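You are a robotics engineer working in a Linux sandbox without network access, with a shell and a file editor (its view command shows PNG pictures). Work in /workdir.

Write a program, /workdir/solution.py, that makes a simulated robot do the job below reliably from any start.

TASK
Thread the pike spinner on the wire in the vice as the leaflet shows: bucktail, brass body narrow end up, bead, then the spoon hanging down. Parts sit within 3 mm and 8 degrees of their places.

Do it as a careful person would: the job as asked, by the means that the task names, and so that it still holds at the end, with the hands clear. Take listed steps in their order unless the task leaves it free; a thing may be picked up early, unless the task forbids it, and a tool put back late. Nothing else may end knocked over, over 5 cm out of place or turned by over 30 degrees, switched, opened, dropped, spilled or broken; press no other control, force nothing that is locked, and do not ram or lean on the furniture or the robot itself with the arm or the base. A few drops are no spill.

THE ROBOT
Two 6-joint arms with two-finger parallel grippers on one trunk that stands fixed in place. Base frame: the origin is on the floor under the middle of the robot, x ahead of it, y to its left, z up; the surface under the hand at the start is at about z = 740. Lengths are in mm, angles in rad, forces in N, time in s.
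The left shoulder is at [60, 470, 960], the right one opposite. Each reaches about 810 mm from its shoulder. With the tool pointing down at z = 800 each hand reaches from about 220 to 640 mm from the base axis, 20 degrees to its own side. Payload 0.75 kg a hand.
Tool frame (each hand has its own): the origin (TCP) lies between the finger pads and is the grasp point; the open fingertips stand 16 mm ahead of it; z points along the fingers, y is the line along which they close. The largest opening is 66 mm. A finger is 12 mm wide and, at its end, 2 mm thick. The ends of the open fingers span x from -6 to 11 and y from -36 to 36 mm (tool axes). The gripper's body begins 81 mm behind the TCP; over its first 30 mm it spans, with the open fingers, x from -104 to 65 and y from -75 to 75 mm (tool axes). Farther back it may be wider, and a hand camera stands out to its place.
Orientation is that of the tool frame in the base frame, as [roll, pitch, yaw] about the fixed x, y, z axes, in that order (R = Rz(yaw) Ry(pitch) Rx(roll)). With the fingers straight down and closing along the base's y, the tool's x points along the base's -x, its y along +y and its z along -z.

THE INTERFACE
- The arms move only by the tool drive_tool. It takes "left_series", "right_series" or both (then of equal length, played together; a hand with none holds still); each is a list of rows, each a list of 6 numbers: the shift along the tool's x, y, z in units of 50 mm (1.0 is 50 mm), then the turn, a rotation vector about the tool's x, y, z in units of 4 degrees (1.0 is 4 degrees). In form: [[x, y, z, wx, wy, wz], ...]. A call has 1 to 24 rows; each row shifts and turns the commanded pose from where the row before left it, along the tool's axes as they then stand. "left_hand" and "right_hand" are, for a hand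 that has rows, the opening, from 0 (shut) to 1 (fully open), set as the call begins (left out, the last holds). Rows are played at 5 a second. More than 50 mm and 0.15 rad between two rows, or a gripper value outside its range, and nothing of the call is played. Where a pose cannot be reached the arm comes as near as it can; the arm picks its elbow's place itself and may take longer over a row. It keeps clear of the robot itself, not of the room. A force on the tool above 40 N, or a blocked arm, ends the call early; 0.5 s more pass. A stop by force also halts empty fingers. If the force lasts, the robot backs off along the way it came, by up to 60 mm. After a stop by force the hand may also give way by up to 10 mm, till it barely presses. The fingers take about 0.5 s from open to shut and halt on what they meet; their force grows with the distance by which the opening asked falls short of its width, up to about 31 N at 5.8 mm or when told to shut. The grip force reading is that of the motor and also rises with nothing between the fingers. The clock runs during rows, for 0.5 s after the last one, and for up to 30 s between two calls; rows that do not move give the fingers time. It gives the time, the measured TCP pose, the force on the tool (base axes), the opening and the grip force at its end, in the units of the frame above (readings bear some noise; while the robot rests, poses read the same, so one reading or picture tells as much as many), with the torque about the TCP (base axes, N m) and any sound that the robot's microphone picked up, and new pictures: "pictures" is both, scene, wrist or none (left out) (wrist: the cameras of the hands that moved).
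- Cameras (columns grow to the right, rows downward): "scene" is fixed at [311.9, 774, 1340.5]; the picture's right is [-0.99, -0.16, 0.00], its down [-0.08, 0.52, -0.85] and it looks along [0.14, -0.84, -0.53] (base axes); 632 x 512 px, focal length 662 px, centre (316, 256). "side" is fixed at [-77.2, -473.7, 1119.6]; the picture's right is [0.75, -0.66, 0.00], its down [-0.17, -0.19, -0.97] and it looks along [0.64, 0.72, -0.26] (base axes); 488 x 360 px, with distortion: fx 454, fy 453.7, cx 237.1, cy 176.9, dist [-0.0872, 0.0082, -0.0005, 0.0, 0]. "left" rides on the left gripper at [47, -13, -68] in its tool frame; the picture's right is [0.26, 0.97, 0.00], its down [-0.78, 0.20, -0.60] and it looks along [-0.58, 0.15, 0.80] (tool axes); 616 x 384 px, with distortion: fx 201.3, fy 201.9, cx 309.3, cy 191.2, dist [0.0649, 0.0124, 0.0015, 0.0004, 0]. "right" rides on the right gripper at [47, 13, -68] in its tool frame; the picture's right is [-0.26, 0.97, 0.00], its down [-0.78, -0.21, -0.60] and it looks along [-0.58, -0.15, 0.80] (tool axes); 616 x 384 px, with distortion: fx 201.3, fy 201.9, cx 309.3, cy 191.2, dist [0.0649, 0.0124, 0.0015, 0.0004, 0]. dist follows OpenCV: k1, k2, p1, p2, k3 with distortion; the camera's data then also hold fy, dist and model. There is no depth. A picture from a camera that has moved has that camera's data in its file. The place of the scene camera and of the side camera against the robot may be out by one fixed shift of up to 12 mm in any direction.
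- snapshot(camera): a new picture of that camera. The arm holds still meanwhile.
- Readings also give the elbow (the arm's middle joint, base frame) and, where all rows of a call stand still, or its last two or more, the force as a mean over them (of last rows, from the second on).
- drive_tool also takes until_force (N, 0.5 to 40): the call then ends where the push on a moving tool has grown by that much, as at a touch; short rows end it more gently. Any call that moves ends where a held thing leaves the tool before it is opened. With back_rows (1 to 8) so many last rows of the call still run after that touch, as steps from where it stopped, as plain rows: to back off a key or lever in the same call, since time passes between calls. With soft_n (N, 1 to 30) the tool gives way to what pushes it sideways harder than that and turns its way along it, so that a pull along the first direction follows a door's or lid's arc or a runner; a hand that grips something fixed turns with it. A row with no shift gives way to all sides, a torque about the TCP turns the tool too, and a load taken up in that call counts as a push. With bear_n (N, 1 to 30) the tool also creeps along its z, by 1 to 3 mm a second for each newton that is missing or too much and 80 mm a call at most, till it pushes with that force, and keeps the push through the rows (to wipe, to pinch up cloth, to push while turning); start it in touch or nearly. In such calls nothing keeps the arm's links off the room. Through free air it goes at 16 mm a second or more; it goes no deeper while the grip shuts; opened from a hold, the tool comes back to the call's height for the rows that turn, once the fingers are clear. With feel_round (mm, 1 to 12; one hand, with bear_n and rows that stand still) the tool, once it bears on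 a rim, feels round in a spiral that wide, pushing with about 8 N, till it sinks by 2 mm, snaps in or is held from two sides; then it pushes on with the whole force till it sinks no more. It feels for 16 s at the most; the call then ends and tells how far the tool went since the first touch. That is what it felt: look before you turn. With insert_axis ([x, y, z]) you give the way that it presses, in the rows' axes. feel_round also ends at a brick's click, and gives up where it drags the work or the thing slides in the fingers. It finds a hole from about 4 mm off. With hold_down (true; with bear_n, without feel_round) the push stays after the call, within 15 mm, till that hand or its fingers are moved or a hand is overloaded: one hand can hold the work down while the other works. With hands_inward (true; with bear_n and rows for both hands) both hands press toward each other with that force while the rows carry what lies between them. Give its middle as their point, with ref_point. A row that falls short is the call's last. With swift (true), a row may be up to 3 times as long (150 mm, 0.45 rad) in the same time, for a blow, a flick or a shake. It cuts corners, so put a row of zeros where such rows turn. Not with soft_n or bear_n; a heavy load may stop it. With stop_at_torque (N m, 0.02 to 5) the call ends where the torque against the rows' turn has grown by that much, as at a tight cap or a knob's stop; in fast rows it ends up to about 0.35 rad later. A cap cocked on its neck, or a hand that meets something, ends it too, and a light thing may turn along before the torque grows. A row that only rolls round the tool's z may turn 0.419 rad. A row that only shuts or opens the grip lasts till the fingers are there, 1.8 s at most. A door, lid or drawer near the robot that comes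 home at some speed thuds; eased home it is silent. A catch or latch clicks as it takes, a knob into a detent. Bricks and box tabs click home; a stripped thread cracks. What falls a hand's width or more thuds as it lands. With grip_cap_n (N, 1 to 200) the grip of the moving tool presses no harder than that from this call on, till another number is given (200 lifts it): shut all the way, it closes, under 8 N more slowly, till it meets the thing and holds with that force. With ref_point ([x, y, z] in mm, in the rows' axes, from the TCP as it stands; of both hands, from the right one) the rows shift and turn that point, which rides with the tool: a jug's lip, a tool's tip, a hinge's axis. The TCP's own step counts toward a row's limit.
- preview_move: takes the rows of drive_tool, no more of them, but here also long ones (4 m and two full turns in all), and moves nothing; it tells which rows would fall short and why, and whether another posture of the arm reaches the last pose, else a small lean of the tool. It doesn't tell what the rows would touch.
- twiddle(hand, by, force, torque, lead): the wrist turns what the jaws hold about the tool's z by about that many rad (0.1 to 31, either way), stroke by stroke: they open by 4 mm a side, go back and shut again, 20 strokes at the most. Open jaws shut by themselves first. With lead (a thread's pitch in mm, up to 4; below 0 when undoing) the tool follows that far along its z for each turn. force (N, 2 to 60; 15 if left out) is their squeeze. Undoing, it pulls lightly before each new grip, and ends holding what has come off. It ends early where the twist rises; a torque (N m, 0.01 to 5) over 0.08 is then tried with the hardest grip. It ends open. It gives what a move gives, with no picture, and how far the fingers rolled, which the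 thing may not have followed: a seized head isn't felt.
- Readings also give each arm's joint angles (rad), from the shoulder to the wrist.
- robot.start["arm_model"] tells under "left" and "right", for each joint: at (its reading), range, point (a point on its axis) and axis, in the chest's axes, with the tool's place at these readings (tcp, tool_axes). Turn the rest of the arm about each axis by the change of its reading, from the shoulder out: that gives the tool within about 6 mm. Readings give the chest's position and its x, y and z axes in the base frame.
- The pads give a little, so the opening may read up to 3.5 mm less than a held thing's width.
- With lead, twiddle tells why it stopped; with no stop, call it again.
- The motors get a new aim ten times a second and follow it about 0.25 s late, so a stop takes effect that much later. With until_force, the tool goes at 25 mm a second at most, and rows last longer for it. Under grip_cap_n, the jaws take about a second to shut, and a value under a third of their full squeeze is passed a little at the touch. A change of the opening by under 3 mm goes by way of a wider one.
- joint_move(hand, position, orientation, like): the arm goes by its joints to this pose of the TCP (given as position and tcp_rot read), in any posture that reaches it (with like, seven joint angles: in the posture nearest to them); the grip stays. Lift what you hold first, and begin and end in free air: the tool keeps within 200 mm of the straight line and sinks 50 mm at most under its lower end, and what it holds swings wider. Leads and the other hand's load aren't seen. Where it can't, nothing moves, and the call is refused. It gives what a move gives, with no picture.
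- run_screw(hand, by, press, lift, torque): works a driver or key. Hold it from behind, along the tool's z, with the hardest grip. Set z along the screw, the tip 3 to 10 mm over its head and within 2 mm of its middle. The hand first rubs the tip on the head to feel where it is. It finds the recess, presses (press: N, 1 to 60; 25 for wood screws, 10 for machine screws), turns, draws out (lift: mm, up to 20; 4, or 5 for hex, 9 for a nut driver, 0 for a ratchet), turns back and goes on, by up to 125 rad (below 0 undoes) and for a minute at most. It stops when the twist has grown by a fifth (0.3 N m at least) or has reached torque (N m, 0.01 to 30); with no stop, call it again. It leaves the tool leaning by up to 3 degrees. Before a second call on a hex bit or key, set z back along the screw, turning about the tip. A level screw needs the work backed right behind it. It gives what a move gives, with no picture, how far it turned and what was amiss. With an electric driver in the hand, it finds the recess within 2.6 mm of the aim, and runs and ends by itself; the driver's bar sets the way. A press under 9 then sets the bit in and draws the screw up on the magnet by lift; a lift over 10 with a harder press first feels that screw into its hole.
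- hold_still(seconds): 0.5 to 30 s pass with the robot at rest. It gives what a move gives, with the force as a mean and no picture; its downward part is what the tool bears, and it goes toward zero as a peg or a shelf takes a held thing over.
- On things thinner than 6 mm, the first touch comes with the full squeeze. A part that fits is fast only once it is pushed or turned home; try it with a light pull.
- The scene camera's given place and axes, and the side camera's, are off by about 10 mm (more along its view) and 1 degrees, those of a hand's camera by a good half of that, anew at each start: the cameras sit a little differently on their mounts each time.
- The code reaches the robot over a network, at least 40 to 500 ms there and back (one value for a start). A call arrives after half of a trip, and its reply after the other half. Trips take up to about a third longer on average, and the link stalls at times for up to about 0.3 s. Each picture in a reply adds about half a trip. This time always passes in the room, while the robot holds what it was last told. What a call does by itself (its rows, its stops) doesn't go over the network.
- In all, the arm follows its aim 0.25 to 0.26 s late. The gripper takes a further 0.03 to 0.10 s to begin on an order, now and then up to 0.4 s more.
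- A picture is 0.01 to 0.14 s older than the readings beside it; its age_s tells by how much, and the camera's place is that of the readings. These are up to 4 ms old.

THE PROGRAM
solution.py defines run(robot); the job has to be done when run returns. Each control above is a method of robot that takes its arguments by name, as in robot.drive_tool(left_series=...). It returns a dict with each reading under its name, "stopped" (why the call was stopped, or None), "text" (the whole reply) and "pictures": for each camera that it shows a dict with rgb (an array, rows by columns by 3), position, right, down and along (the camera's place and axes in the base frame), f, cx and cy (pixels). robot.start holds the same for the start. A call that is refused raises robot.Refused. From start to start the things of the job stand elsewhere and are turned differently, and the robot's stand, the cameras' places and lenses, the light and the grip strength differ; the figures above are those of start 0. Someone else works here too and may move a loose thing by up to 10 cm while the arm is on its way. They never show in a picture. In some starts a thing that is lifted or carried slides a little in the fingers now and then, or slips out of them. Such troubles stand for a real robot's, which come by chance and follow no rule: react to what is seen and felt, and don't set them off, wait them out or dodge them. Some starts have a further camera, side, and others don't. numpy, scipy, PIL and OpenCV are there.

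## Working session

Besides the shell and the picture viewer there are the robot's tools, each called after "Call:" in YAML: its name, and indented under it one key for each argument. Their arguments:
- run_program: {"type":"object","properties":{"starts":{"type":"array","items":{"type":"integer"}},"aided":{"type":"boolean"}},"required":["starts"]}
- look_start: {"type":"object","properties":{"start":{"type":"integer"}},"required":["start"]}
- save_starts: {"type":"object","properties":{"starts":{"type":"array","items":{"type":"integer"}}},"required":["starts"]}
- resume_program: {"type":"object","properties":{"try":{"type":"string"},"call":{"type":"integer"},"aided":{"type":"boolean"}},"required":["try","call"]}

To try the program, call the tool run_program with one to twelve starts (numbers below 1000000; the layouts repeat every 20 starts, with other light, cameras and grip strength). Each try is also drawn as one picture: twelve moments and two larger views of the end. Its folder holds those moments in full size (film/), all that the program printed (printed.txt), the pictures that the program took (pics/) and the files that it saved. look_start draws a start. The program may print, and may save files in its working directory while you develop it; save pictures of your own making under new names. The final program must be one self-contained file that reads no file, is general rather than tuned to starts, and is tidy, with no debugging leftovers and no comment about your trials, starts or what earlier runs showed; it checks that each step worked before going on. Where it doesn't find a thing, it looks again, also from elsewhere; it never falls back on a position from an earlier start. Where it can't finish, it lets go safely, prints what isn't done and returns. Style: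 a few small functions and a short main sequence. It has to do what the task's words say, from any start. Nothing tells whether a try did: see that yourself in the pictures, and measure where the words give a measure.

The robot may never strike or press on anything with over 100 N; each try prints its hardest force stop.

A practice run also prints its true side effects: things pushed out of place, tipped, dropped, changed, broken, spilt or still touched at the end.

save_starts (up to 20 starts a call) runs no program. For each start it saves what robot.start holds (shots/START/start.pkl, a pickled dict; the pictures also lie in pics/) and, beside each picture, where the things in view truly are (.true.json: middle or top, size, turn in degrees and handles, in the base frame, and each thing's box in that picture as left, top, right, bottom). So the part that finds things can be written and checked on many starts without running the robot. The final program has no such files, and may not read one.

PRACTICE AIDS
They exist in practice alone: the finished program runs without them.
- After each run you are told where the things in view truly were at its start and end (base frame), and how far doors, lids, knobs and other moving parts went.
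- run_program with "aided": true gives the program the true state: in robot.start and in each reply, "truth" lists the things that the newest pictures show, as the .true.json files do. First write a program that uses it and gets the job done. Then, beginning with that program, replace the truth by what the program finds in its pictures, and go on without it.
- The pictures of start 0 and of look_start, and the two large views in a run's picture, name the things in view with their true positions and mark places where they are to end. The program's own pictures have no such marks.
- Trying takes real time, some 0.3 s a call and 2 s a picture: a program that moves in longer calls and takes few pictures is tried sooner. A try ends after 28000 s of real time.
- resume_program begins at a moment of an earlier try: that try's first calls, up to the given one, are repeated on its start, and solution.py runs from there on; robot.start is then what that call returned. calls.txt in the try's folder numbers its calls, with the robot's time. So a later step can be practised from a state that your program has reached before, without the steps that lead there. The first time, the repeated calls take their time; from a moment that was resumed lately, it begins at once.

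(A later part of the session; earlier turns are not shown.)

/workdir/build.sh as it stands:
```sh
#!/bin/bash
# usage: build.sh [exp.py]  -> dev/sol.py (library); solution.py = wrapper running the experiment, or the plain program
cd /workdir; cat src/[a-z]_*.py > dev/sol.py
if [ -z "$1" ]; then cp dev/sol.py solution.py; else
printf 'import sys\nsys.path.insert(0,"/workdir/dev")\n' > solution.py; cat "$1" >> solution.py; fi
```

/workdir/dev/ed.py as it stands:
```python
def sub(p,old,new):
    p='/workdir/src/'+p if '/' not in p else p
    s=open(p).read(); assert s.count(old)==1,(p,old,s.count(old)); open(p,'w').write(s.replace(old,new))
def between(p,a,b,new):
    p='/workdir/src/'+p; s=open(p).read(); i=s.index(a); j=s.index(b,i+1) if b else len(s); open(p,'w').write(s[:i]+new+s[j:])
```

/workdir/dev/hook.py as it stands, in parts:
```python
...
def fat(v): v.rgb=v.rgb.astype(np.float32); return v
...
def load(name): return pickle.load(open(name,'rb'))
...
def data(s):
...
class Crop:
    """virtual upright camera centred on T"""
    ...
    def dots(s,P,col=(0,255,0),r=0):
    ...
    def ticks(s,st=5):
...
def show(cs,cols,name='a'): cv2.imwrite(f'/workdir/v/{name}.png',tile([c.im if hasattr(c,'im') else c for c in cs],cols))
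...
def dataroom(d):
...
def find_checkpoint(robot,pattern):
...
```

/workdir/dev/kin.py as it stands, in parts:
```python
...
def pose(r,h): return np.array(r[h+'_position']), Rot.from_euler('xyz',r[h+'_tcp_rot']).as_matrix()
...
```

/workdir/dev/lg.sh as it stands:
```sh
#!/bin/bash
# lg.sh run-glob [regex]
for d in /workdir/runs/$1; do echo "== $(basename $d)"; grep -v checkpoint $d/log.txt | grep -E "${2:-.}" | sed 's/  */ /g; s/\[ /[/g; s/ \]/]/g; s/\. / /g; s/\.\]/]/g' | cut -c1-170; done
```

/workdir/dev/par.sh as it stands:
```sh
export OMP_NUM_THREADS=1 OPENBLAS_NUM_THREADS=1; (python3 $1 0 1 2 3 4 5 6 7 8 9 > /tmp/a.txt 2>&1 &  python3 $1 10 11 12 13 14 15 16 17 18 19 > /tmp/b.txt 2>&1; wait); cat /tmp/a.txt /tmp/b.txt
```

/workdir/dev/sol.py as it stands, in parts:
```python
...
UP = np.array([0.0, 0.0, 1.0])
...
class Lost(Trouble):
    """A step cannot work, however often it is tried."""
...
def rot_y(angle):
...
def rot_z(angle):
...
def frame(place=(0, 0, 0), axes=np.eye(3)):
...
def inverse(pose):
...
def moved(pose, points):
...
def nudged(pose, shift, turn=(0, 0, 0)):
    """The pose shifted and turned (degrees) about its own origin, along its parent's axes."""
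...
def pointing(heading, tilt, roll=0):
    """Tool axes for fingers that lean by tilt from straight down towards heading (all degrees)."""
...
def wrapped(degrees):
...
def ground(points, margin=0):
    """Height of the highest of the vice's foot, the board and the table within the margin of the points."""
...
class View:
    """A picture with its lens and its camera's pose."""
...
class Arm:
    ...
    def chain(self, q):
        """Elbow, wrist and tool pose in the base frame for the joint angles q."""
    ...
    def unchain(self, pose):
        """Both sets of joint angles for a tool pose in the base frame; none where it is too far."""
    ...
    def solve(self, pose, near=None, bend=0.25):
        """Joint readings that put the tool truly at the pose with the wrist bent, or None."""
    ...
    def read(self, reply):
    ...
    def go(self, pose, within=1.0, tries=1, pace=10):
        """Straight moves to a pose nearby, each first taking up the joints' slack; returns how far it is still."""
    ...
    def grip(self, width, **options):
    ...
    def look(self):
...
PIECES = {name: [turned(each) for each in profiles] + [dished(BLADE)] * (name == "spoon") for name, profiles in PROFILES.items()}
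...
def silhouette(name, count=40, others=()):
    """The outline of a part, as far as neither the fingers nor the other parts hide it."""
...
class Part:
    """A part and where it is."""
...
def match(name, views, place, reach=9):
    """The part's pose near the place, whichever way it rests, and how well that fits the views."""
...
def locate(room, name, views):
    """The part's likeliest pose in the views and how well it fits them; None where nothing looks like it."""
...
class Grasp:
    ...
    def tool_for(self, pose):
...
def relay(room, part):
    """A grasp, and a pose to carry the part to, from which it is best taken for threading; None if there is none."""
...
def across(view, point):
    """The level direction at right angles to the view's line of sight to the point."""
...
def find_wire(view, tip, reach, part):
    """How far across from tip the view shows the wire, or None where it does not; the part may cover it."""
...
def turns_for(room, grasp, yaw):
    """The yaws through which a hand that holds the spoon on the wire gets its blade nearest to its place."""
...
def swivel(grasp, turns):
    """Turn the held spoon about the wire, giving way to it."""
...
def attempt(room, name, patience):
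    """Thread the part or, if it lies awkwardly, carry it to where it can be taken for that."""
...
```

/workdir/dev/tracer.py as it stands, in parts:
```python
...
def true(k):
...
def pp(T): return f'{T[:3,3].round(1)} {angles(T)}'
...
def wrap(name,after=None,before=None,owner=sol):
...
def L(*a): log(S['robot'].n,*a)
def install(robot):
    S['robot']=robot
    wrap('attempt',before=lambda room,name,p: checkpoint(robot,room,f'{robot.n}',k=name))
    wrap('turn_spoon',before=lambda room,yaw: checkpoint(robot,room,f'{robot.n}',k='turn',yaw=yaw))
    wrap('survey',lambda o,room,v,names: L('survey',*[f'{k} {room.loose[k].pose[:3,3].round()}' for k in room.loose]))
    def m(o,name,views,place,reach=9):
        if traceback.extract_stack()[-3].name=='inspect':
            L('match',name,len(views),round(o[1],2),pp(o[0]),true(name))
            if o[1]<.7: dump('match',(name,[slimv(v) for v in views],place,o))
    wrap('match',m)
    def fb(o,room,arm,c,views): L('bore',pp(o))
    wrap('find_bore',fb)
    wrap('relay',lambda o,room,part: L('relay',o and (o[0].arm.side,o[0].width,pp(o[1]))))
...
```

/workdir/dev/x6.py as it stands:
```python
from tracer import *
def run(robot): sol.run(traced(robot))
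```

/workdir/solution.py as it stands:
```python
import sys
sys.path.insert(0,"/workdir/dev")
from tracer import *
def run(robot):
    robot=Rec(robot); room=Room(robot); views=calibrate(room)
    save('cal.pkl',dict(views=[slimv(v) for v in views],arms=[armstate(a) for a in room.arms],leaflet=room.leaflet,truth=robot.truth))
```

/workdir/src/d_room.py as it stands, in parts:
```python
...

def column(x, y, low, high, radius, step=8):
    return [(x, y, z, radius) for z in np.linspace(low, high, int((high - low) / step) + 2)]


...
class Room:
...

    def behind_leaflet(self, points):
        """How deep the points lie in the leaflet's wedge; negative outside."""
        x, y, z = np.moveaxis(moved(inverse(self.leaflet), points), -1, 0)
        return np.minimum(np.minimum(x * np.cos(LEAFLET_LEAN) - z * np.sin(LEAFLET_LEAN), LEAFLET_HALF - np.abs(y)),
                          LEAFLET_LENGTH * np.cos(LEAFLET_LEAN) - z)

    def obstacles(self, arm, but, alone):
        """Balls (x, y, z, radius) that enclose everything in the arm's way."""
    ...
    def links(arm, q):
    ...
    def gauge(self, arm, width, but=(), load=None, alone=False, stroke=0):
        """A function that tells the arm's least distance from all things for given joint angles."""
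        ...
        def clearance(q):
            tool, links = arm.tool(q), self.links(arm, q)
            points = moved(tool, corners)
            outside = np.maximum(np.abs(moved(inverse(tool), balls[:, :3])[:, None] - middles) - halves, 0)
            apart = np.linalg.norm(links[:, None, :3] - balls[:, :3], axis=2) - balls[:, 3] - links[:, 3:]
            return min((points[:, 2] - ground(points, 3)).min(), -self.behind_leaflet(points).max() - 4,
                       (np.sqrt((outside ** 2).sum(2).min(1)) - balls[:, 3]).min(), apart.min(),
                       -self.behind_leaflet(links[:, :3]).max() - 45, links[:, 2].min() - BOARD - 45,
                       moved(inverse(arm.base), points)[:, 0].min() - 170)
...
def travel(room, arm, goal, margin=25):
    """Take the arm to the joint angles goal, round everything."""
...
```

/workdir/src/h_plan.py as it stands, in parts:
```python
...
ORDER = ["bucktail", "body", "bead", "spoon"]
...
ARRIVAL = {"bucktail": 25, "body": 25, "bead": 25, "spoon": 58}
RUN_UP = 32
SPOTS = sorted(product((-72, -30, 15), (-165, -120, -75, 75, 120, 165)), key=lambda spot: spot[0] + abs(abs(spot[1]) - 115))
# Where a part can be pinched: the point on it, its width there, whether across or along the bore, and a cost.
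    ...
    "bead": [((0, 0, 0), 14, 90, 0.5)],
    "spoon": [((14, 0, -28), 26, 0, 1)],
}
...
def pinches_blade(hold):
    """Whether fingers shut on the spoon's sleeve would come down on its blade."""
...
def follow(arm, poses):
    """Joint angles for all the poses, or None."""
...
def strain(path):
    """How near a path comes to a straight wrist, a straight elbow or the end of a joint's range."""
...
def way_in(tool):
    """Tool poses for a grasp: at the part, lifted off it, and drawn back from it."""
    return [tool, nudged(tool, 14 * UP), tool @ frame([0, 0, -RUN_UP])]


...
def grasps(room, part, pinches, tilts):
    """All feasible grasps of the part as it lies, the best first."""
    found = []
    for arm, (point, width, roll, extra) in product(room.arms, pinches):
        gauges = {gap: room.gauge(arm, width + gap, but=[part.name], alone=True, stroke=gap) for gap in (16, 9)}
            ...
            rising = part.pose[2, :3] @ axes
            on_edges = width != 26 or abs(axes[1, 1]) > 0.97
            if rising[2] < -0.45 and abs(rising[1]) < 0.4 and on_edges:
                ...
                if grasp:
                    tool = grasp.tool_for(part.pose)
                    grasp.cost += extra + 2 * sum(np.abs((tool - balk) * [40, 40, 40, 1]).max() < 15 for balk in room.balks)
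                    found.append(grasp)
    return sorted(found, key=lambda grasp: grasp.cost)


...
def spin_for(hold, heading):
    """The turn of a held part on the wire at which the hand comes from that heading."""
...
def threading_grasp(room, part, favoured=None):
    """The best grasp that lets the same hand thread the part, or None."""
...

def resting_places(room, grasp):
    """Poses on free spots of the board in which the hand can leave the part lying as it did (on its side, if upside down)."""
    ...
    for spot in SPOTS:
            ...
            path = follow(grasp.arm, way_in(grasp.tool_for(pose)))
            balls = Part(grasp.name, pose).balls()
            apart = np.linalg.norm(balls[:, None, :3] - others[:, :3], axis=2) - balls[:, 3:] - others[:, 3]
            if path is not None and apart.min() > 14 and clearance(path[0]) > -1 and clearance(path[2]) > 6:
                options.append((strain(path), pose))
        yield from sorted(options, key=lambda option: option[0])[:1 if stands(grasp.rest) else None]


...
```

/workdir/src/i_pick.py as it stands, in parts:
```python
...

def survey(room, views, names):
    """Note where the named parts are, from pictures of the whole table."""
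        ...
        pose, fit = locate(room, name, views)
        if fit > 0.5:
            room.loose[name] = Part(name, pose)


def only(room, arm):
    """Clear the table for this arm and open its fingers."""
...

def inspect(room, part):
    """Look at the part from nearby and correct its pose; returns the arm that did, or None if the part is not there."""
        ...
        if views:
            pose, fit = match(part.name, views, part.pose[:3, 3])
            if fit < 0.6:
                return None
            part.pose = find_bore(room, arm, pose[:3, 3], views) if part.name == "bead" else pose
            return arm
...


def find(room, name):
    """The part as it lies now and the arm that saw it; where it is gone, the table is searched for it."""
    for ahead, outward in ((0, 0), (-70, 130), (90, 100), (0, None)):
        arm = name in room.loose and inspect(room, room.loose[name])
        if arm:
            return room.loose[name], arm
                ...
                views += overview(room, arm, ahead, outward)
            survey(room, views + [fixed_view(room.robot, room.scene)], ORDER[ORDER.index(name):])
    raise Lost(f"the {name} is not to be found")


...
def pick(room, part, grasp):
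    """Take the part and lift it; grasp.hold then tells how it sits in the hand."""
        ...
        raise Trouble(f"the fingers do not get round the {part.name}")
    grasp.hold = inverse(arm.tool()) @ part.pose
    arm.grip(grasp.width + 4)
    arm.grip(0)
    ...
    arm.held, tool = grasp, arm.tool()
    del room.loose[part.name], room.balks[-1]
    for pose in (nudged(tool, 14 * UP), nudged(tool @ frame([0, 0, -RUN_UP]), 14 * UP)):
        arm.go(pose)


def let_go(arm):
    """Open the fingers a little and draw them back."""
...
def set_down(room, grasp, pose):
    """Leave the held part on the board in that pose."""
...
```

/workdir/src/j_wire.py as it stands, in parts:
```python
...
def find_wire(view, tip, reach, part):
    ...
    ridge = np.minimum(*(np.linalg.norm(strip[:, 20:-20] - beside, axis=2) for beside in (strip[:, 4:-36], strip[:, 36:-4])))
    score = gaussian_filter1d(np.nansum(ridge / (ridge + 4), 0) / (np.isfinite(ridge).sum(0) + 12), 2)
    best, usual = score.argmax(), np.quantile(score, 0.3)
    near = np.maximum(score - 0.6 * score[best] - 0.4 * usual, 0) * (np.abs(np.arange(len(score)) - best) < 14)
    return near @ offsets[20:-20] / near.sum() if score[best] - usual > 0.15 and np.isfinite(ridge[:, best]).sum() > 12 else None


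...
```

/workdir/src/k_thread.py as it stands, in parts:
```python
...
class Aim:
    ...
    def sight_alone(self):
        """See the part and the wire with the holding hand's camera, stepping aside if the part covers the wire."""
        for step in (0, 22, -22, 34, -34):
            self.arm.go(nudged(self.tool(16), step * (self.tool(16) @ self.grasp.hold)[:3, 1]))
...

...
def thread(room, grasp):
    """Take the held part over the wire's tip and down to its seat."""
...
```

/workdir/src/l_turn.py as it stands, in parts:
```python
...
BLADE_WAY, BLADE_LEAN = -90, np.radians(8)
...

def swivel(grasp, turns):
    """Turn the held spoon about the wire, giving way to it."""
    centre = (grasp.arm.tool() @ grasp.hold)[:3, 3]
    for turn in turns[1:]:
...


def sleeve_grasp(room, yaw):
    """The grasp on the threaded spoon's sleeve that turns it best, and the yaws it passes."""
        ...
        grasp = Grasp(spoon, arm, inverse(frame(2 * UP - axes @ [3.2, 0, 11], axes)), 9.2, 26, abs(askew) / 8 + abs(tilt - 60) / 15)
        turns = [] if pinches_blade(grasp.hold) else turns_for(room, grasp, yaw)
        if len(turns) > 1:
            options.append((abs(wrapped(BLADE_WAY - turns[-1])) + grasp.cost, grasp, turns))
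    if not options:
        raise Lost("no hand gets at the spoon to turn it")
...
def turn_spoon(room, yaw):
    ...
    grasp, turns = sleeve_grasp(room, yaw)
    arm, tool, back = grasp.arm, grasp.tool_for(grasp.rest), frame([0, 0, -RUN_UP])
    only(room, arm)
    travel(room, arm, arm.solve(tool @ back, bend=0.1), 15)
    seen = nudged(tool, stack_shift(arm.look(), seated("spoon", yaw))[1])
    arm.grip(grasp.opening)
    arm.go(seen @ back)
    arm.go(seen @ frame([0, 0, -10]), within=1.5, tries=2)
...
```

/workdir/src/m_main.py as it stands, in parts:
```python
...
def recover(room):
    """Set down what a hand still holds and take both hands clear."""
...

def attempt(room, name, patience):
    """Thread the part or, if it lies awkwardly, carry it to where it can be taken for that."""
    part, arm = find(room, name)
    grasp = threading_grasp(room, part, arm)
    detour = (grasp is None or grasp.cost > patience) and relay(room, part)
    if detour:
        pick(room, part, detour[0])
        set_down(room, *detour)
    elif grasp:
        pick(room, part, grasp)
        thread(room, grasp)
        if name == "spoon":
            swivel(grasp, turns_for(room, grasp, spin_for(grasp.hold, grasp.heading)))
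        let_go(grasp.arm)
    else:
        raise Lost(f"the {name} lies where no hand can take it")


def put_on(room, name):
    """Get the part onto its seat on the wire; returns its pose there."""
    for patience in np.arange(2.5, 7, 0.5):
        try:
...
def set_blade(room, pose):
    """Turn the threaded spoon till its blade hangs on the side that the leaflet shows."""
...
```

View /workdir/v/a.png

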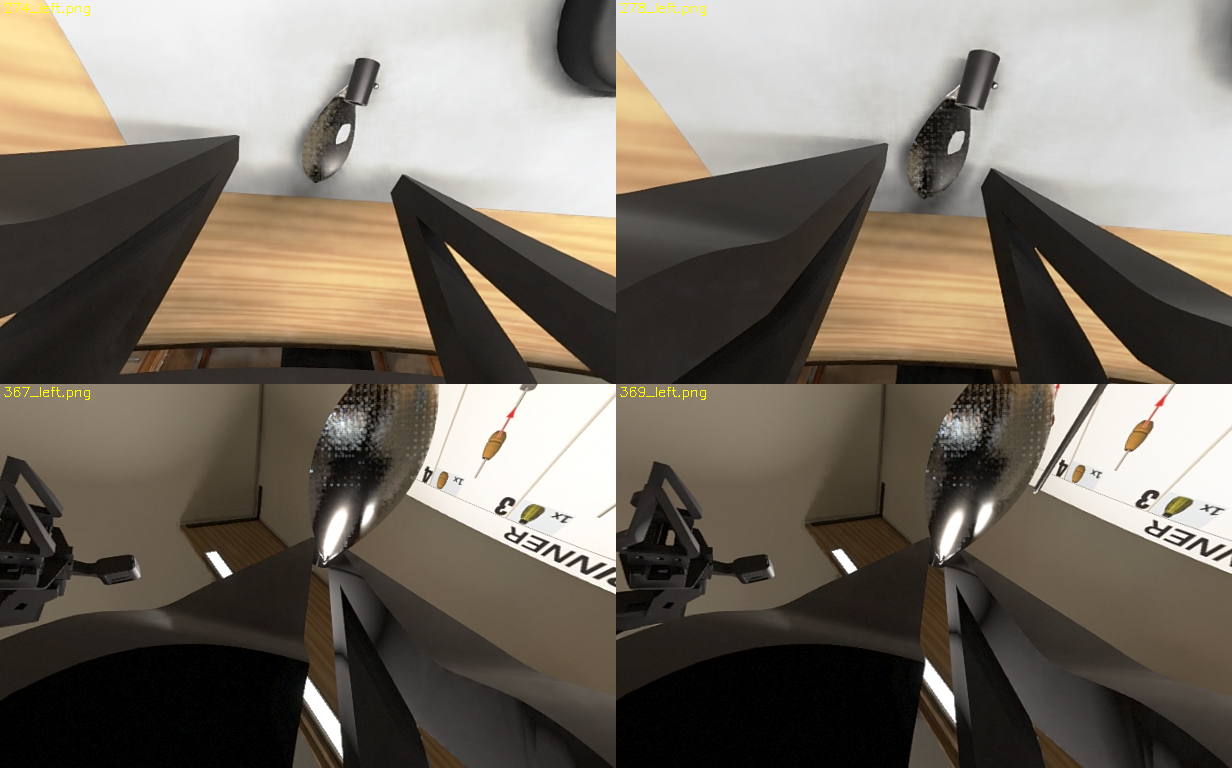

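```bash
cd /workdir/dev && cat > t30.py <<'E'
from hook import *
import json
R='/workdir/runs/029_start32/'
name,W,tool,hold,o,t=load(R+'d_hold_323.pkl'); v0=fat(W[0]); arm=load(R+'ck_259.pkl' if 0 else sorted(glob.glob(R+'ck_*'))[0])['room'].arms[0]
def pic(n):
    j=json.load(open(R+f'pics/{n}_left.json')); j['rgb']=cv2.imread(R+f'pics/{n}_left.png')[...,::-1]; return View(j)
given=inverse(arm.chain(v0.joints)[2])@pic(367).pose
cs=[]
for n in (367,369,374,377):
    v=pic(n); q=min(arm.unchain(v.pose@inverse(given)),key=lambda q:abs(q-v0.joints).sum()); v.pose=arm.tool(q)@arm.mount; v.fingers=v0.fingers
    part=Part('spoon',arm.tool(q)@o[0]); tip=np.array([0,0,942.])
    print(n,find_wire(v,tip,9,part),find_wire(v,tip,4,part),across(v,tip))
    cs.append(Crop(v,[0,0,925],.2,(300,400),.6).ticks().dots(moved(part.pose,silhouette('spoon')(v,inverse(v.pose)@part.pose)[0])))
show(cs,4)
E
rm -f ../v/a.png; python t30.py
```

```text
367 None None [-0.58 -0.82  0.  ]
369 -4.859730439654913 None [-0.35 -0.94  0.  ]
374 None None [-0.66 -0.75  0.  ]
377 None None [-0.65 -0.76  0.  ]
```

View /workdir/v/a.png

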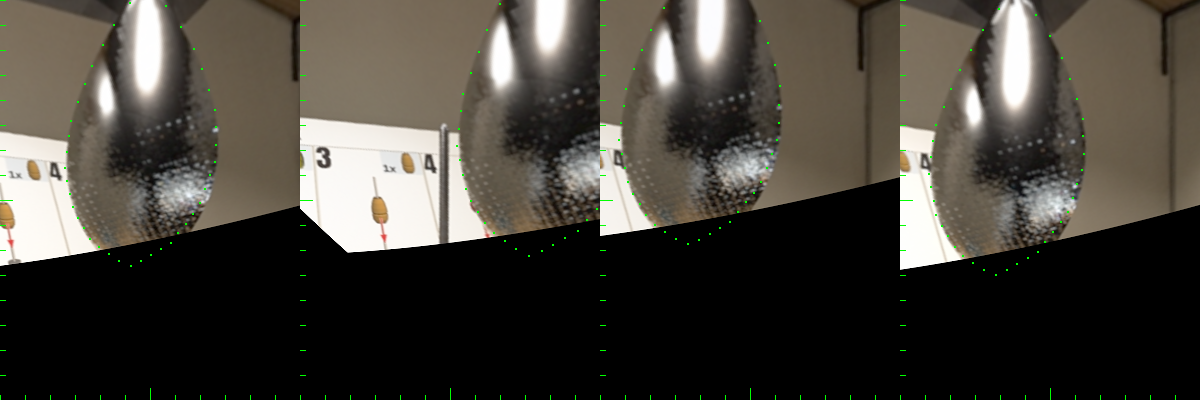

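```bash
cd /workdir/dev && python - <<'E'
from ed import *
sub('j_wire.py','''    score = gaussian_filter1d(np.nansum(ridge / (ridge + 4), 0) / (np.isfinite(ridge).sum(0) + 12), 2)
''','''    shown, offsets = np.isfinite(ridge).sum(0), offsets[20:-20]
    score = gaussian_filter1d(np.nansum(ridge / (ridge + 4), 0) / (shown + 12), 2)
''')
sub('j_wire.py','''    return near @ offsets[20:-20] / near.sum() if score[best] - usual > 0.15 and np.isfinite(ridge[:, best]).sum() > 12 else None
''','''    in_sight = shown[best] > 12 and shown[np.abs(offsets) < reach / 2].min() > 12
    return near @ offsets / near.sum() if in_sight and score[best] - usual > 0.15 else None
''')
sub('k_thread.py','(0, 22, -22, 34, -34)','(0, 32, -32, 20, -20)')
E
cd .. && ./build.sh dev/x6.py; cd dev; python t30.py; ls ../runs/029_start32/ck*; cat > t31.py <<'E'
from hook import *
d=load('/workdir/runs/029_start32/ck_221.pkl'); room=d['room']
part=Part('spoon',frame([-43.8,101.5,759.8],rot_z(np.radians(-10))@rot_y(np.radians(107))@rot_z(np.radians(13))))
g,pose=relay(room,part); T=g.tool_for(part.pose)
print(g.opening,T[:3,3],T[:3,:3].T)
B=PIECES['spoon'][1].reshape(-1,7,3)[:,[0,3,6]]
print('blade world z\n',moved(part.pose,B)[...,2]-750); print('blade tool\n',moved(g.hold,B).reshape(8,9))
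print('tips',moved(T,[(x,y,16) for x in(-1.9,8.3) for y in (-13,13)]))
E
python t31.py
```

```text
367 None None [-0.58 -0.82  0.  ]
369 None None [-0.35 -0.94  0.  ]
374 None None [-0.66 -0.75  0.  ]
377 None None [-0.65 -0.76  0.  ]
../runs/029_start32/ck_105.pkl
../runs/029_start32/ck_164.pkl
../runs/029_start32/ck_222.pkl
../runs/029_start32/ck_249.pkl
../runs/029_start32/ck_394.pkl
../runs/029_start32/ck_41.pkl
../runs/029_start32/ck_459.pklTraceback (most recent call last):
  File "/workdir/dev/t31.py", line 2, in <module>
    d=load('/workdir/runs/029_start32/ck_221.pkl'); room=d['room']
  File "/workdir/dev/hook.py", line 25, in load
    def load(name): return pickle.load(open(name,'rb'))
                                       ~~~~^^^^^^^^^^^
FileNotFoundError: [Errno 2] No such file or directory: '/workdir/runs/029_start32/ck_221.pkl'
```

```bash
cd /workdir/dev && sed -i 's/ck_221/ck_222/' t31.py && python t31.py
```

```text
42 [-76.88 110.53 766.88] [[ 0.98 -0.17  0.02]
 [-0.17 -0.98  0.  ]
 [ 0.02 -0.   -1.  ]]
blade world z
 [[ 1.26  0.75  1.73]
 [ 1.06 -0.08  3.43]
 [ 1.27 -0.21  5.4 ]
 [ 1.66 -0.29  7.08]
 [ 2.52  1.54  8.03]
 [ 3.73  3.8   8.16]
 [ 5.09  5.1   7.72]
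 [ 6.75  6.69  7.  ]]
blade tool
 [[ 32.3    2.29  16.19  32.13   1.03  16.7   32.45   0.14  15.72]
 [ 25.54   6.3   16.27  25.17   0.38  17.41  26.31  -4.41  13.92]
 [ 16.72   9.96  15.91  16.25  -0.25  17.38  18.06  -8.75  11.8 ]
 [  6.81  12.46  15.34   6.18  -0.94  17.28   8.57 -12.1    9.95]
 [ -1.8   12.27  14.34  -2.11  -1.1   15.3   -0.02 -12.67   8.86]
 [ -9.14   9.47  13.    -9.12  -1.08  12.93  -7.71 -10.6    8.59]
 [-14.35   5.11  11.54 -14.34  -1.15  11.53 -13.5   -6.78   8.93]
 [-17.16  -0.36   9.84 -17.18  -0.99   9.9  -17.08  -1.53   9.58]]
tips [[-76.22 123.61 750.85]
 [-80.73  98.01 750.85]
 [-66.17 121.84 751.03]
 [-70.69  96.24 751.03]]
```

```bash
cd /workdir/dev && python - <<'E'
from ed import *
sub('i_pick.py','''    grasp.hold = inverse(arm.tool()) @ part.pose
''','''    if grasp.width == BLADE_WIDTH:
        arm.go(nudged(arm.tool(), -3 * UP), pace=2)
    grasp.hold = inverse(arm.tool()) @ part.pose
''')
sub('h_plan.py','''"spoon": [((14, 0, -28), 26, 0, 1)],''','''"spoon": [((14, 0, -28), BLADE_WIDTH, 0, 1)],''')
sub('h_plan.py','''on_edges = width != 26 or''','''on_edges = width != BLADE_WIDTH or''')
sub('h_plan.py','''RUN_UP = 32
''','''RUN_UP, BLADE_WIDTH = 32, 26
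''')
E
cat > x8.py <<'E'
from tracer import *
def run(robot):
    robot,room,d=find_checkpoint(robot,'029_start32'); install(robot)
    def g(o,arm,w,**k): L('grip',w,'->',arm.width,arm.tool()[:3,3],robot.last[arm.side+'_ft_force'],true('spoon')); arm.look()
    wrap('grip',g,owner=Arm)
    try: sol.attempt(room,'spoon',2.5)
    except Trouble as t: print(t)
    room.arms[0].look(); L(true('spoon'))
E
cd ..; ./build.sh dev/x8.py
```

```text
(no output)
```

Call:
resume_program:
  try: "runs/029_start32"
  call: 222
  aided: true

```text
start 32: the program ran to its end; ended at 473 s after 28 calls; force stops 0; side effects: spinner blade is still touched; picture: runs/032_start32/film.png
truly, at the start (base frame, mm): yellow bucktail middle [377.0, -17.0, 760.0], turned -71.0 degrees; brass spinner body middle [486.0, 105.0, 764.0], turned 155.0 degrees; red bead middle [425.0, -91.0, 757.0], turned -97.0 degrees; spinner spoon middle [455.0, 57.0, 758.0], turned 131.0 degrees; spinner vice middle [520.0, -50.0, 846.0], turned -90.0 degrees; spinner board middle [520.0, -50.0, 779.0], turned -90.0 degrees
truly, at the end (base frame, mm): yellow bucktail middle [520.0, -49.0, 832.0], turned -26.0 degrees; brass spinner body middle [521.0, -50.0, 866.0], turned -171.0 degrees; red bead middle [520.0, -49.0, 887.0], turned -76.0 degrees; spinner spoon middle [455.0, 43.0, 763.0], turned 92.0 degrees; spinner vice middle [520.0, -50.0, 846.0], turned -90.0 degrees; spinner board middle [520.0, -50.0, 779.0], turned -90.0 degrees; pike spinner leaflet middle [768.0, -32.0, 873.0], turned -83.0 degrees
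/workdir/runs/029_start32/ck_222.pkl 0.118
the spoon is not between the fingers
```

```bash
cd /workdir && dev/lg.sh '032_*'
```

```text
== 032_start32
231 match spoon 3 0.92 [-43.9 101.6 759.9] [-10 107 13] true [-65 107 758] y131 t107
231 relay ('left', 26, '[-57.4 120.8 760.3] [10 107 13]')
231 pick spoon left 1.7 hold [34.03 3.16 7.68] [0.95 0 0.31] heading None
236 grip 42 -> 42.0 [-74.7 113.34 795.11] [5.8, -5.3, -1.7] true [-65 107 758] y131 t107
246 grip 30 -> 30.0 [-74.4 106.13 767.64] [-3.5, 3.1, 3.5] true [-65 107 758] y132 t107
248 grip 0 -> 3.0 [-72.56 100.47 776.39] [-1.1, -0.4, 9.2] true [-66 93 763] y92 t87
250 true [-65 93 763] y92 t88
```

```bash
cd /workdir/dev && python - <<'E'
from hook import *
n=lambda f:int(f.split('/')[-1].split('_')[0])
L=sorted(glob.glob('/workdir/runs/032_start32/pics/*.png'),key=n)
o=[]
for f in L[-4:]:
    i=cv2.imread(f)[20:250,150:470]; i=cv2.resize((255*(i/255)**.6).astype(np.uint8),None,fx=2,fy=2,interpolation=cv2.INTER_CUBIC); cv2.putText(i,f.split('/')[-1],(3,12),0,.45,(0,255,255)); o.append(i)
show(o,2)
E
```

```text
(no output)
```

View /workdir/v/a.png

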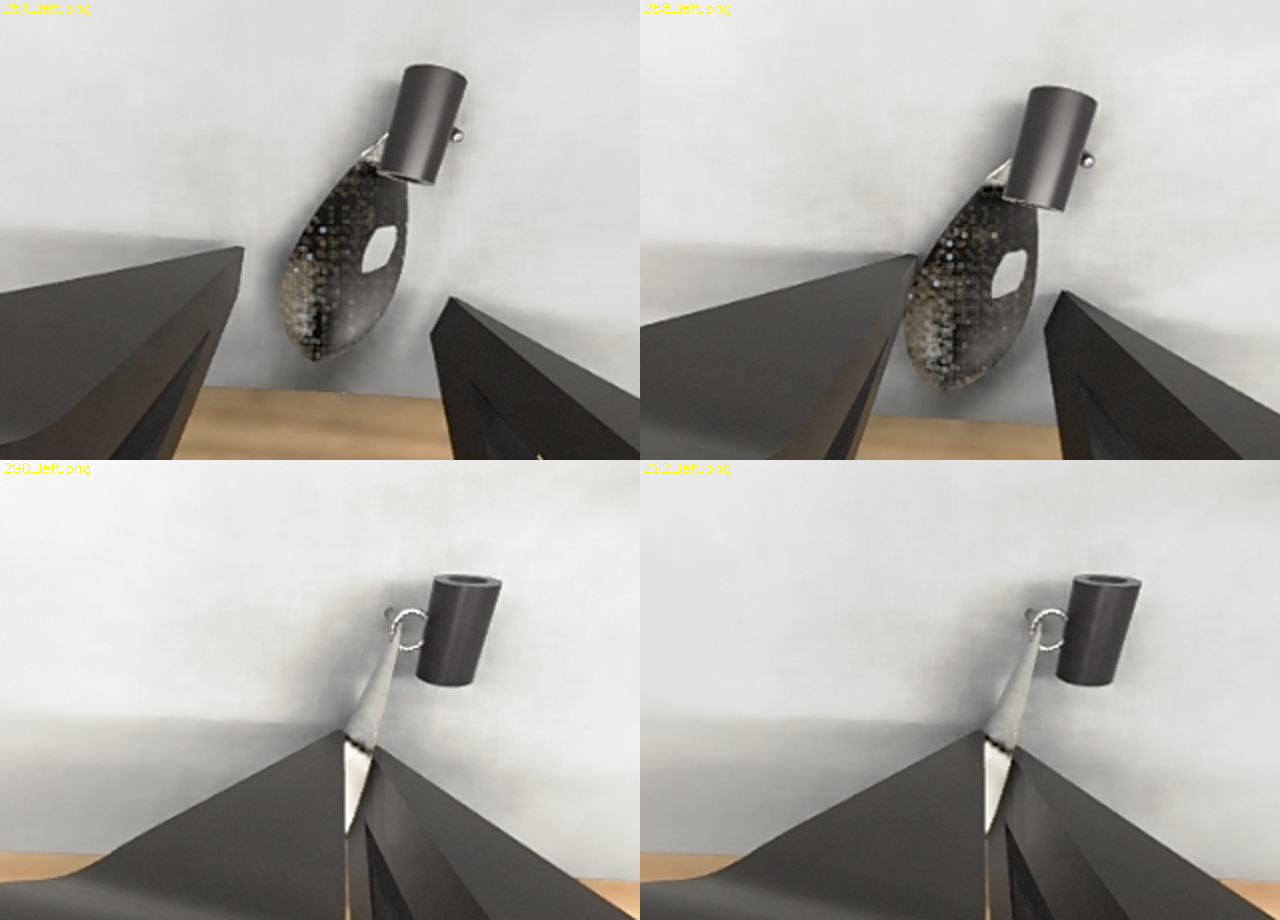

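```bash
cd /workdir/dev && python - <<'E'
from ed import *
sub('h_plan.py','abs(axes[1, 1]) > 0.97','abs(axes[1, 1]) > 0.996')
E
cd ..; ./build.sh dev/x8.py; cd dev; python t31.py | tail -13
```

```text
Traceback (most recent call last):
  File "/workdir/dev/t31.py", line 4, in <module>
    g,pose=relay(room,part); T=g.tool_for(part.pose)
    ^^^^^^
TypeError: cannot unpack non-iterable NoneType object
```

Call:
resume_program:
  try: "runs/029_start32"
  call: 222
  aided: true

```text
start 32: the program ran to its end; ended at 444 s after 10 calls; force stops 0; side effects: none; picture: runs/033_start32/film.png
truly, at the start (base frame, mm): yellow bucktail middle [377.0, -17.0, 760.0], turned -71.0 degrees; brass spinner body middle [486.0, 105.0, 764.0], turned 155.0 degrees; red bead middle [425.0, -91.0, 757.0], turned -97.0 degrees; spinner spoon middle [455.0, 57.0, 758.0], turned 131.0 degrees; spinner vice middle [520.0, -50.0, 846.0], turned -90.0 degrees; spinner board middle [520.0, -50.0, 779.0], turned -90.0 degrees
truly, at the end (base frame, mm): yellow bucktail middle [520.0, -49.0, 832.0], turned -26.0 degrees; brass spinner body middle [521.0, -50.0, 866.0], turned -171.0 degrees; red bead middle [520.0, -49.0, 887.0], turned -76.0 degrees; spinner spoon middle [455.0, 57.0, 758.0], turned 131.0 degrees; spinner vice middle [520.0, -50.0, 846.0], turned -90.0 degrees; spinner board middle [520.0, -50.0, 779.0], turned -90.0 degrees; pike spinner leaflet middle [768.0, -32.0, 873.0], turned -83.0 degrees
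/workdir/runs/029_start32/ck_222.pkl 0.118
the spoon lies where no hand can take it
```

```bash
cd /workdir && dev/lg.sh '033_*'
```

```text
== 033_start32
231 match spoon 3 0.95 [-43.8 101.2 759.7] [-10 107 13] true [-65 107 758] y131 t107
231 relay None
232 true [-65 107 758] y131 t107
```

```bash
cd /workdir/dev && python - <<'E'
from ed import *
sub('i_pick.py','''    if grasp.width == BLADE_WIDTH:
        arm.go(nudged(arm.tool(), -3 * UP), pace=2)
''','')
sub('h_plan.py','''"spoon": [((14, 0, -28), BLADE_WIDTH, 0, 1)],''','''"spoon": [],''')
sub('h_plan.py','''            on_edges = width != BLADE_WIDTH or abs(axes[1, 1]) > 0.996
            if rising[2] < -0.45 and abs(rising[1]) < 0.4 and on_edges:''','''            if rising[2] < -0.45 and abs(rising[1]) < 0.4:''')
sub('h_plan.py','''RUN_UP, BLADE_WIDTH = 32, 26
''','''RUN_UP, SHOVE = 32, 28
''')
sub('h_plan.py','''def resting_places(room, grasp):''','''def apart(balls, others):
    """The least gap between two sets of balls."""
    return (np.linalg.norm(balls[:, None, :3] - others[:, :3], axis=2) - balls[:, 3:] - others[:, 3]).min()


def resting_places(room, grasp):''')
sub('h_plan.py','''            balls = Part(grasp.name, pose).balls()
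            apart = np.linalg.norm(balls[:, None, :3] - others[:, :3], axis=2) - balls[:, 3:] - others[:, 3]
            if path is not None and apart.min() > 14 and clearance(path[0]) > -1 and clearance(path[2]) > 6:
''','''            free = apart(Part(grasp.name, pose).balls(), others) > 14
            if free and path is not None and clearance(path[0]) > -1 and clearance(path[2]) > 6:
''')
# move apart to the room section and use it there
s=open('../src/h_plan.py').read(); i=s.index('def apart('); j=s.index('def resting_places'); f=s[i:j]
open('../src/h_plan.py','w').write(s[:i]+s[j:])
sub('d_room.py','def column(',f+'def column(')
sub('d_room.py','''            apart = np.linalg.norm(links[:, None, :3] - balls[:, :3], axis=2) - balls[:, 3] - links[:, 3:]
''','')
sub('d_room.py','apart.min(),','apart(links, balls),')
open('../src/h_plan.py','a').write('''def shoves(room, part):
    """Ways to push the part towards open ground: the cost, the arm, the fingers' gap, the direction and the tool's poses."""
    balls = part.balls()
    middle, others = balls[:, :3].mean(0), room.obstacles(None, [part.name], True)
    for heading in range(0, 360, 20):
        way, side, _ = rot_z(np.radians(heading)).T
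        gaps = [apart(balls + np.r_[way * along, 0], others) for along in np.linspace(0, SHOVE, 8)]
        start, end = middle + way * (((balls[:, :3] - middle) @ way - balls[:, 3]).min() - 9), middle + SHOVE * way
        if min(gaps[1:]) < min(gaps[0] - 1, 2) or np.ptp(ground([start, middle, end])) or room.behind_leaflet(end) > -25:
            continue
        gap = 0.35 * np.ptp(balls[:, :3] @ side)
        cost = np.linalg.norm(end[:2] - SPOTS, axis=1).min() / 50 - min(gaps[-1], 25) / 10 - gap / 15
        for arm, tilt, roll in product(room.arms, (-20, 0, 20, 40), (0, 180)):
            axes, clearance = pointing(heading, tilt, roll), room.gauge(arm, gap, but=[part.name], alone=True)
            first = frame([*start[:2], ground(middle) + 4 + abs(tilt) / 11] - axes @ [3.2, 0, 16], axes)
            tools = [nudged(first, ahead * way + up * UP) for ahead, up in ((0, 35), (0, 0), (SHOVE + 4, 0), (SHOVE - 4, 35))]
            path = follow(arm, tools)
            if path is not None and min(map(clearance, np.linspace(path[1], path[2], 6))) > 2.5:
                yield cost + strain(path) + abs(tilt - 20) / 60, arm, gap, way, [nudged(tool, -3 * UP) for tool in tools]


''')
s=open('../src/i_pick.py').read()
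open('../src/i_pick.py','a').write('''def shove(room, part):
    """Push a part that cannot be taken as it lies a little way, with the fingers' edges."""
    options = sorted(shoves(room, part), key=lambda option: option[0])
    if not options:
        raise Lost(f"the {part.name} lies where no hand can take it")
    _, arm, gap, way, tools = options[0]
    only(room, arm)
    arm.grip(gap)
    travel(room, arm, arm.solve(tools[0]), 15)
    for tool in tools[1:]:
        arm.go(tool, within=1.5, tries=2, pace=5)
    part.pose, room.balks = nudged(part.pose, SHOVE * way), []


''')
sub('i_pick.py','def survey(room, views, names):','def survey(room, views, names, least=0.5):')
sub('i_pick.py','if fit > 0.5:','if fit > least:')
sub('i_pick.py','def inspect(room, part):','def inspect(room, part, least):')
sub('i_pick.py','if fit < 0.6:','if fit < least:')
sub('i_pick.py','''    for ahead, outward in ((0, 0), (-70, 130), (90, 100), (0, None)):
        arm = name in room.loose and inspect(room, room.loose[name])
''','''    for ahead, outward, least in ((0, 0, 0.6), (-70, 130, 0.55), (90, 100, 0.5), (0, 0, 0.45), (0, None, 0.4)):
        arm = name in room.loose and inspect(room, room.loose[name], least)
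''')
sub('i_pick.py','ORDER[ORDER.index(name):])','ORDER[ORDER.index(name):], least - 0.1)')
between('m_main.py','def attempt(','def put_on(','''def attempt(room, name, patience):
    """Thread the part or, if it lies awkwardly, bring it to where it can be taken for that."""
    part, arm = find(room, name)
    grasp = threading_grasp(room, part, arm)
    detour = (grasp is None or grasp.cost > patience) and relay(room, part)
    if len(room.balks) > 2 or not (grasp or detour):
        shove(room, part)
    elif detour:
        pick(room, part, detour[0])
        set_down(room, *detour)
    else:
        pick(room, part, grasp)
        thread(room, grasp)
        if name == "spoon":
            swivel(grasp, turns_for(room, grasp, spin_for(grasp.hold, grasp.heading)))
        let_go(grasp.arm)


''')
sub('i_pick.py','''    del room.loose[part.name], room.balks[-1]
''','''    del room.loose[part.name], room.balks[:]
''')
sub('m_main.py','np.arange(2.5, 7, 0.5)','np.arange(2.5, 8.5, 0.5)')
E
tail -c 200 ../src/h_plan.py | cat -A | tail -4; grep -n -B4 "^def shoves\|^def shove" ../src/*.py | cut -c1-100
cat >> tracer.py <<'E'
E
python - <<'E'
s=open('/workdir/dev/tracer.py').read()
s=s.replace("wrap('survey',lambda o,room,v,names:","wrap('shove',lambda o,room,part: L('shoved to',pp(part.pose),true(part.name)))\n    wrap('survey',lambda o,room,v,names,least=0:")
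open('/workdir/dev/tracer.py','w').write(s)
E
cat > x8.py <<'E'
from tracer import *
def run(robot):
    robot,room,d=find_checkpoint(robot,'029_start32'); install(robot)
    def g(o,arm,pose,**k):
        if traceback.extract_stack()[-3].name=='shove': L('go',arm.side,arm.tool()[:3,3],o,robot.last[arm.side+'_ft_force'],true('spoon')); arm.look()
    wrap('go',g,owner=Arm)
    sol.set_blade(room,sol.put_on(room,'spoon')); sol.recover(room)
E
cd ..; ./build.sh dev/x8.py
```

```text
s not None and min(map(clearance, np.linspace(path[1], path[2], 6))) > 2.5:$
                yield cost + strain(path) + abs(tilt - 20) / 60, arm, gap, way, [nudged(tool, -3 * UP) for tool in tools]$
$
$
../src/h_plan.py-175-            return min(options, key=lambda option: option[0])[1:]
../src/h_plan.py-176-    return None
../src/h_plan.py-177-
../src/h_plan.py-178-
../src/h_plan.py:179:def shoves(room, part):
--
../src/i_pick.py-142-    room.loose[grasp.name] = Part(grasp.name, pose)
../src/i_pick.py-143-    let_go(arm)
../src/i_pick.py-144-
../src/i_pick.py-145-
../src/i_pick.py:146:def shove(room, part):
```

Call:
resume_program:
  try: "runs/029_start32"
  call: 222
  aided: true

```text
start 32: the program ran to its end; ended at 737 s after 163 calls; force stops 0; side effects: none; picture: runs/034_start32/film.png
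truly, at the start (base frame, mm): yellow bucktail middle [377.0, -17.0, 760.0], turned -71.0 degrees; brass spinner body middle [486.0, 105.0, 764.0], turned 155.0 degrees; red bead middle [425.0, -91.0, 757.0], turned -97.0 degrees; spinner spoon middle [455.0, 57.0, 758.0], turned 131.0 degrees; spinner vice middle [520.0, -50.0, 846.0], turned -90.0 degrees; spinner board middle [520.0, -50.0, 779.0], turned -90.0 degrees
truly, at the end (base frame, mm): yellow bucktail middle [520.0, -50.0, 832.0], turned -26.0 degrees; brass spinner body middle [521.0, -50.0, 866.0], turned -170.0 degrees; red bead middle [520.0, -49.0, 887.0], turned -75.0 degrees; spinner spoon middle [520.0, -55.0, 880.0], turned -90.0 degrees
/workdir/runs/029_start32/ck_222.pkl 0.118
```

```bash
cd /workdir && dev/lg.sh '034_*'
```

```text
== 034_start32
231 match spoon 3 0.93 [-43.9 101.3 759.8] [-10 107 13] true [-65 107 758] y131 t107
231 relay None
235 go left [-72.57 91.31 767.54] [-0.27 -0.39 -0.54] [-2.1, 2.1, 3.8] true [-65 107 758] y131 t107
238 go left [-69.52 120.83 768.76] [2.24 1.6 -1.76] [-0.5, -0.9, 2.0] true [-61 127 758] y112 t107
240 go left [-68.37 115.09 802.35] [-0.3 -0.54 -0.35] [-0.5, 0.4, -3.9] true [-61 128 758] y113 t107
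241 shoved to [-39 128.9 759.8] [-10 107 13] true [-61 128 758] y113 t107
251 match spoon 3 0.42 [-47.4 118.6 759.6] [-26 104 14] true [-61 128 758] y113 t107
286 survey spoon [-43 116 759]
295 match spoon 3 0.71 [-42 117.3 760.5] [-32 104 19] true [-61 128 758] y113 t107
295 pick spoon left 0.7 hold [4.67 -0 9.59] [-0.96 0 0.28] heading -49
311 picked w 8.4 hold [4.56 0.68 8.87]
316 alone [5.3 -0.3 8.4] 0.67
325 sight tip [1.3 0.5 941] mouth [0 0.5 21.2] hold [4.8 0.1 9.2] 0.69 true [4 -4 950] y-43 t2
328 sight tip [1.5 0.5 941] mouth [0.1 -0.4 9.9] hold [4.8 0 9.5] 0.72 true [5 -5 939] y-43 t1
334 sight tip [1.8 0.5 941.8] mouth [0.5 -0.7 -15.1] hold [4.8 0.1 9.8] 0.66 true [5 -6 915] y-43 t1
338 lowered [0.3 -0.3 902.7] [-3.6, 4.9, 2.9]
342 swivel left [-43 -70] w 8.4 at [3.6 -0.4 902] [-177 0 107] yaw -70
354 seat spoon 2 0.91 [-0.1 -0.3 901] [-65 7 -3] yaw -69 true [2 -4 880] y-69 t7 vice true [0 0 846] y-90 t0
354 sleeve left [-0.82 0 -0.57] 0
359 align 0.45 [1 0.3 0.4]
363 align 0.49 [1 0.3 0.4]
371 swivel left [-69 -90] w 8.3 at [1.6 -0.1 902] [-108 0 19] yaw -90
383 seat spoon 2 0.88 [0.2 -0.2 901] [-99 7 9] yaw -91 true [0 -5 880] y-90 t7 vice true [0 0 846] y-90 t0
```

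```bash
cd /workdir/dev && python - <<'E'
from ed import *
sub('d_room.py','''    def behind_leaflet(self, points):''','''    def balked(self, tool):
        """How often a grasp from about this tool pose has failed."""
        return sum(np.abs((tool - balk) * [40, 40, 40, 1]).max() < 15 for balk in self.balks)

    def behind_leaflet(self, points):''')
sub('h_plan.py','''                    tool = grasp.tool_for(part.pose)
                    grasp.cost += extra + 2 * sum(np.abs((tool - balk) * [40, 40, 40, 1]).max() < 15 for balk in room.balks)
''','''                    grasp.cost += extra + 2 * room.balked(grasp.tool_for(part.pose))
''')
sub('l_turn.py','''        turns = [] if pinches_blade(grasp.hold) else turns_for(room, grasp, yaw)
        if len(turns) > 1:
            options.append((abs(wrapped(BLADE_WAY - turns[-1])) + grasp.cost, grasp, turns))
''','''        tool = grasp.tool_for(spoon.pose)
        path = follow(arm, [tool @ BACK, tool])
        turns = [] if path is None or pinches_blade(grasp.hold) else turns_for(room, grasp, yaw)
        if len(turns) > 1:
            cost = grasp.cost + 2 * strain(path) + 10 * room.balked(tool)
            options.append((abs(wrapped(BLADE_WAY - turns[-1])) + cost, grasp, turns))
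''')
sub('l_turn.py','''    arm, tool, back = grasp.arm, grasp.tool_for(grasp.rest), frame([0, 0, -RUN_UP])
    only(room, arm)
    travel(room, arm, arm.solve(tool @ back, bend=0.1), 15)
''','''    arm, tool = grasp.arm, grasp.tool_for(grasp.rest)
    only(room, arm)
    room.balks.append(tool)
    travel(room, arm, arm.solve(tool @ BACK), 15)
''')
sub('l_turn.py','seen @ back','seen @ BACK')
sub('l_turn.py','''        swivel(grasp, turns)
    let_go''','''        swivel(grasp, turns)
        room.balks.clear()
    let_go''')
sub('i_pick.py','''    del room.loose[part.name], room.balks[:]
''','''    del room.loose[part.name]
    room.balks.clear()
''')
sub('i_pick.py','''    part.pose, room.balks = nudged(part.pose, SHOVE * way), []
''','''    part.pose = nudged(part.pose, 0.8 * SHOVE * way)
    room.balks.clear()
''')
sub('h_plan.py','RUN_UP, SHOVE = 32, 28','BACK, SHOVE = frame([0, 0, -32]), 28')
import glob
for f in glob.glob('../src/*.py'):
    s=open(f).read(); open(f,'w').write(s.replace('frame([0, 0, -RUN_UP])','BACK'))
sub('i_pick.py','''            pose, fit = match(part.name, views, part.pose[:3, 3])
''','''            pose, fit = match(part.name, views, part.pose[:3, 3])
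            if fit < 0.75:
                pose, fit = max((pose, fit), locate(room, part.name, views), key=lambda found: found[1])
''')
E
cd ..; ./build.sh dev/x6.py; grep -n RUN_UP src/*; cd dev; cat t19.py; cat > t32.py <<'E'
from hook import *
import sys
for s in map(int,sys.argv[1:]):
    room=dataroom(data(s)); out=[]
    for e in (-5,5,-9,9,-20,20,-50,50,-90,90,-135,135,179):
        yaw=-90+e; seq=''
        for k in range(5):
            try: g,t=sleeve_grasp(room,yaw)
            except Lost: seq+='X'; break
            seq+=g.arm.side[0]; yaw=t[-1]
            if abs(wrapped(yaw+90))<1: break
        out.append(seq)
    print(s,-room.arms[0].base[:2,3].round(),*out,flush=True)
E
time bash par.sh t32.py
```

```text
from hook import *
import sys
for s in map(int,sys.argv[1:]):
    d=data(s); room=dataroom(d)
    for k in ORDER:
        V=closeviews(d,k); pose,q=match(k,V,d['truth'][k]['p'] if k!='spoon' else locate(room,k,d['views'])[0][:3,3])
        if k=='bead':
            sol.look_from=lambda *a:(print('  more',a[3]),[])[1]
            pose=find_bore(room,None,pose[:3,3],V)
        room.loose[k]=Part(k,pose)
    out=[]
    for k in ORDER:
        part=room.loose[k]; t=time.time(); g=threading_grasp(room,part); o=f'{k} '+(f'{g.arm.side[0]} {g.cost:.1f}' if g else '-')
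        if k=='bead': o+=f' t{angles(part.pose)[1]:.0f}'
        if g is None or g.cost>2.5:
            r=relay(room,part)
            if r: g2=threading_grasp(room,Part(k,r[1])); o+=f' [relay {r[0].arm.side[0]} w{r[0].width} {r[0].cost:.1f} to {r[1][:2,3].round()} {g2.cost:.1f} {time.time()-t:.0f}s]'
            else: o+=' [NO RELAY]'
        out.append(o); del room.loose[k]
    print(s,' | '.join(out),flush=True)
0 [555.  49.] l l l l r l r l rl l lr l lr
1 [511. 154.] l l l l l l l l ll l ll l ll
2 [526.  52.] l l l l l l r l r l lr l lr
3 [519. -44.] r l r l r r r l r l r rl rl
4 [451.  52.] l l l l r l r l r l lr l lr
5 [510. -53.] r l r l r r r l r l r rl rl
6 [499. 151.] l l l l l l l l ll l ll l ll
7 [512. 153.] l l l l l l l l ll l ll l ll
8 [555. 102.] l l l l l l rl l ll l ll ll lrl
9 [526.  49.] l l l l l l r l r l lr l lr
10 [526.  50.] l l l l r l r l r l lr l lr
11 [451. 156.] l l l l l l l l ll l ll l ll
12 [521. -52.] r r r l r l r l r l r rl rl
13 [663. -20.] r l r l r l r l r l lr rl rl
14 [529.  47.] l l l l l l r l r l lr l lr
15 [504.  53.] l l l l l l r l r l lr l lr
16 [550.   5.] r l r l r l r l r l lr rl rl
17 [623.  50.] l l l l l l rl l lrl l lrl rl llrl
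18 [558. -55.] r l r l r r r l r l r rl rl
19 [515. 148.] l l l l l l l l ll l ll l ll
real	0m48.303s
user	1m30.495s
sys	0m1.229s
```

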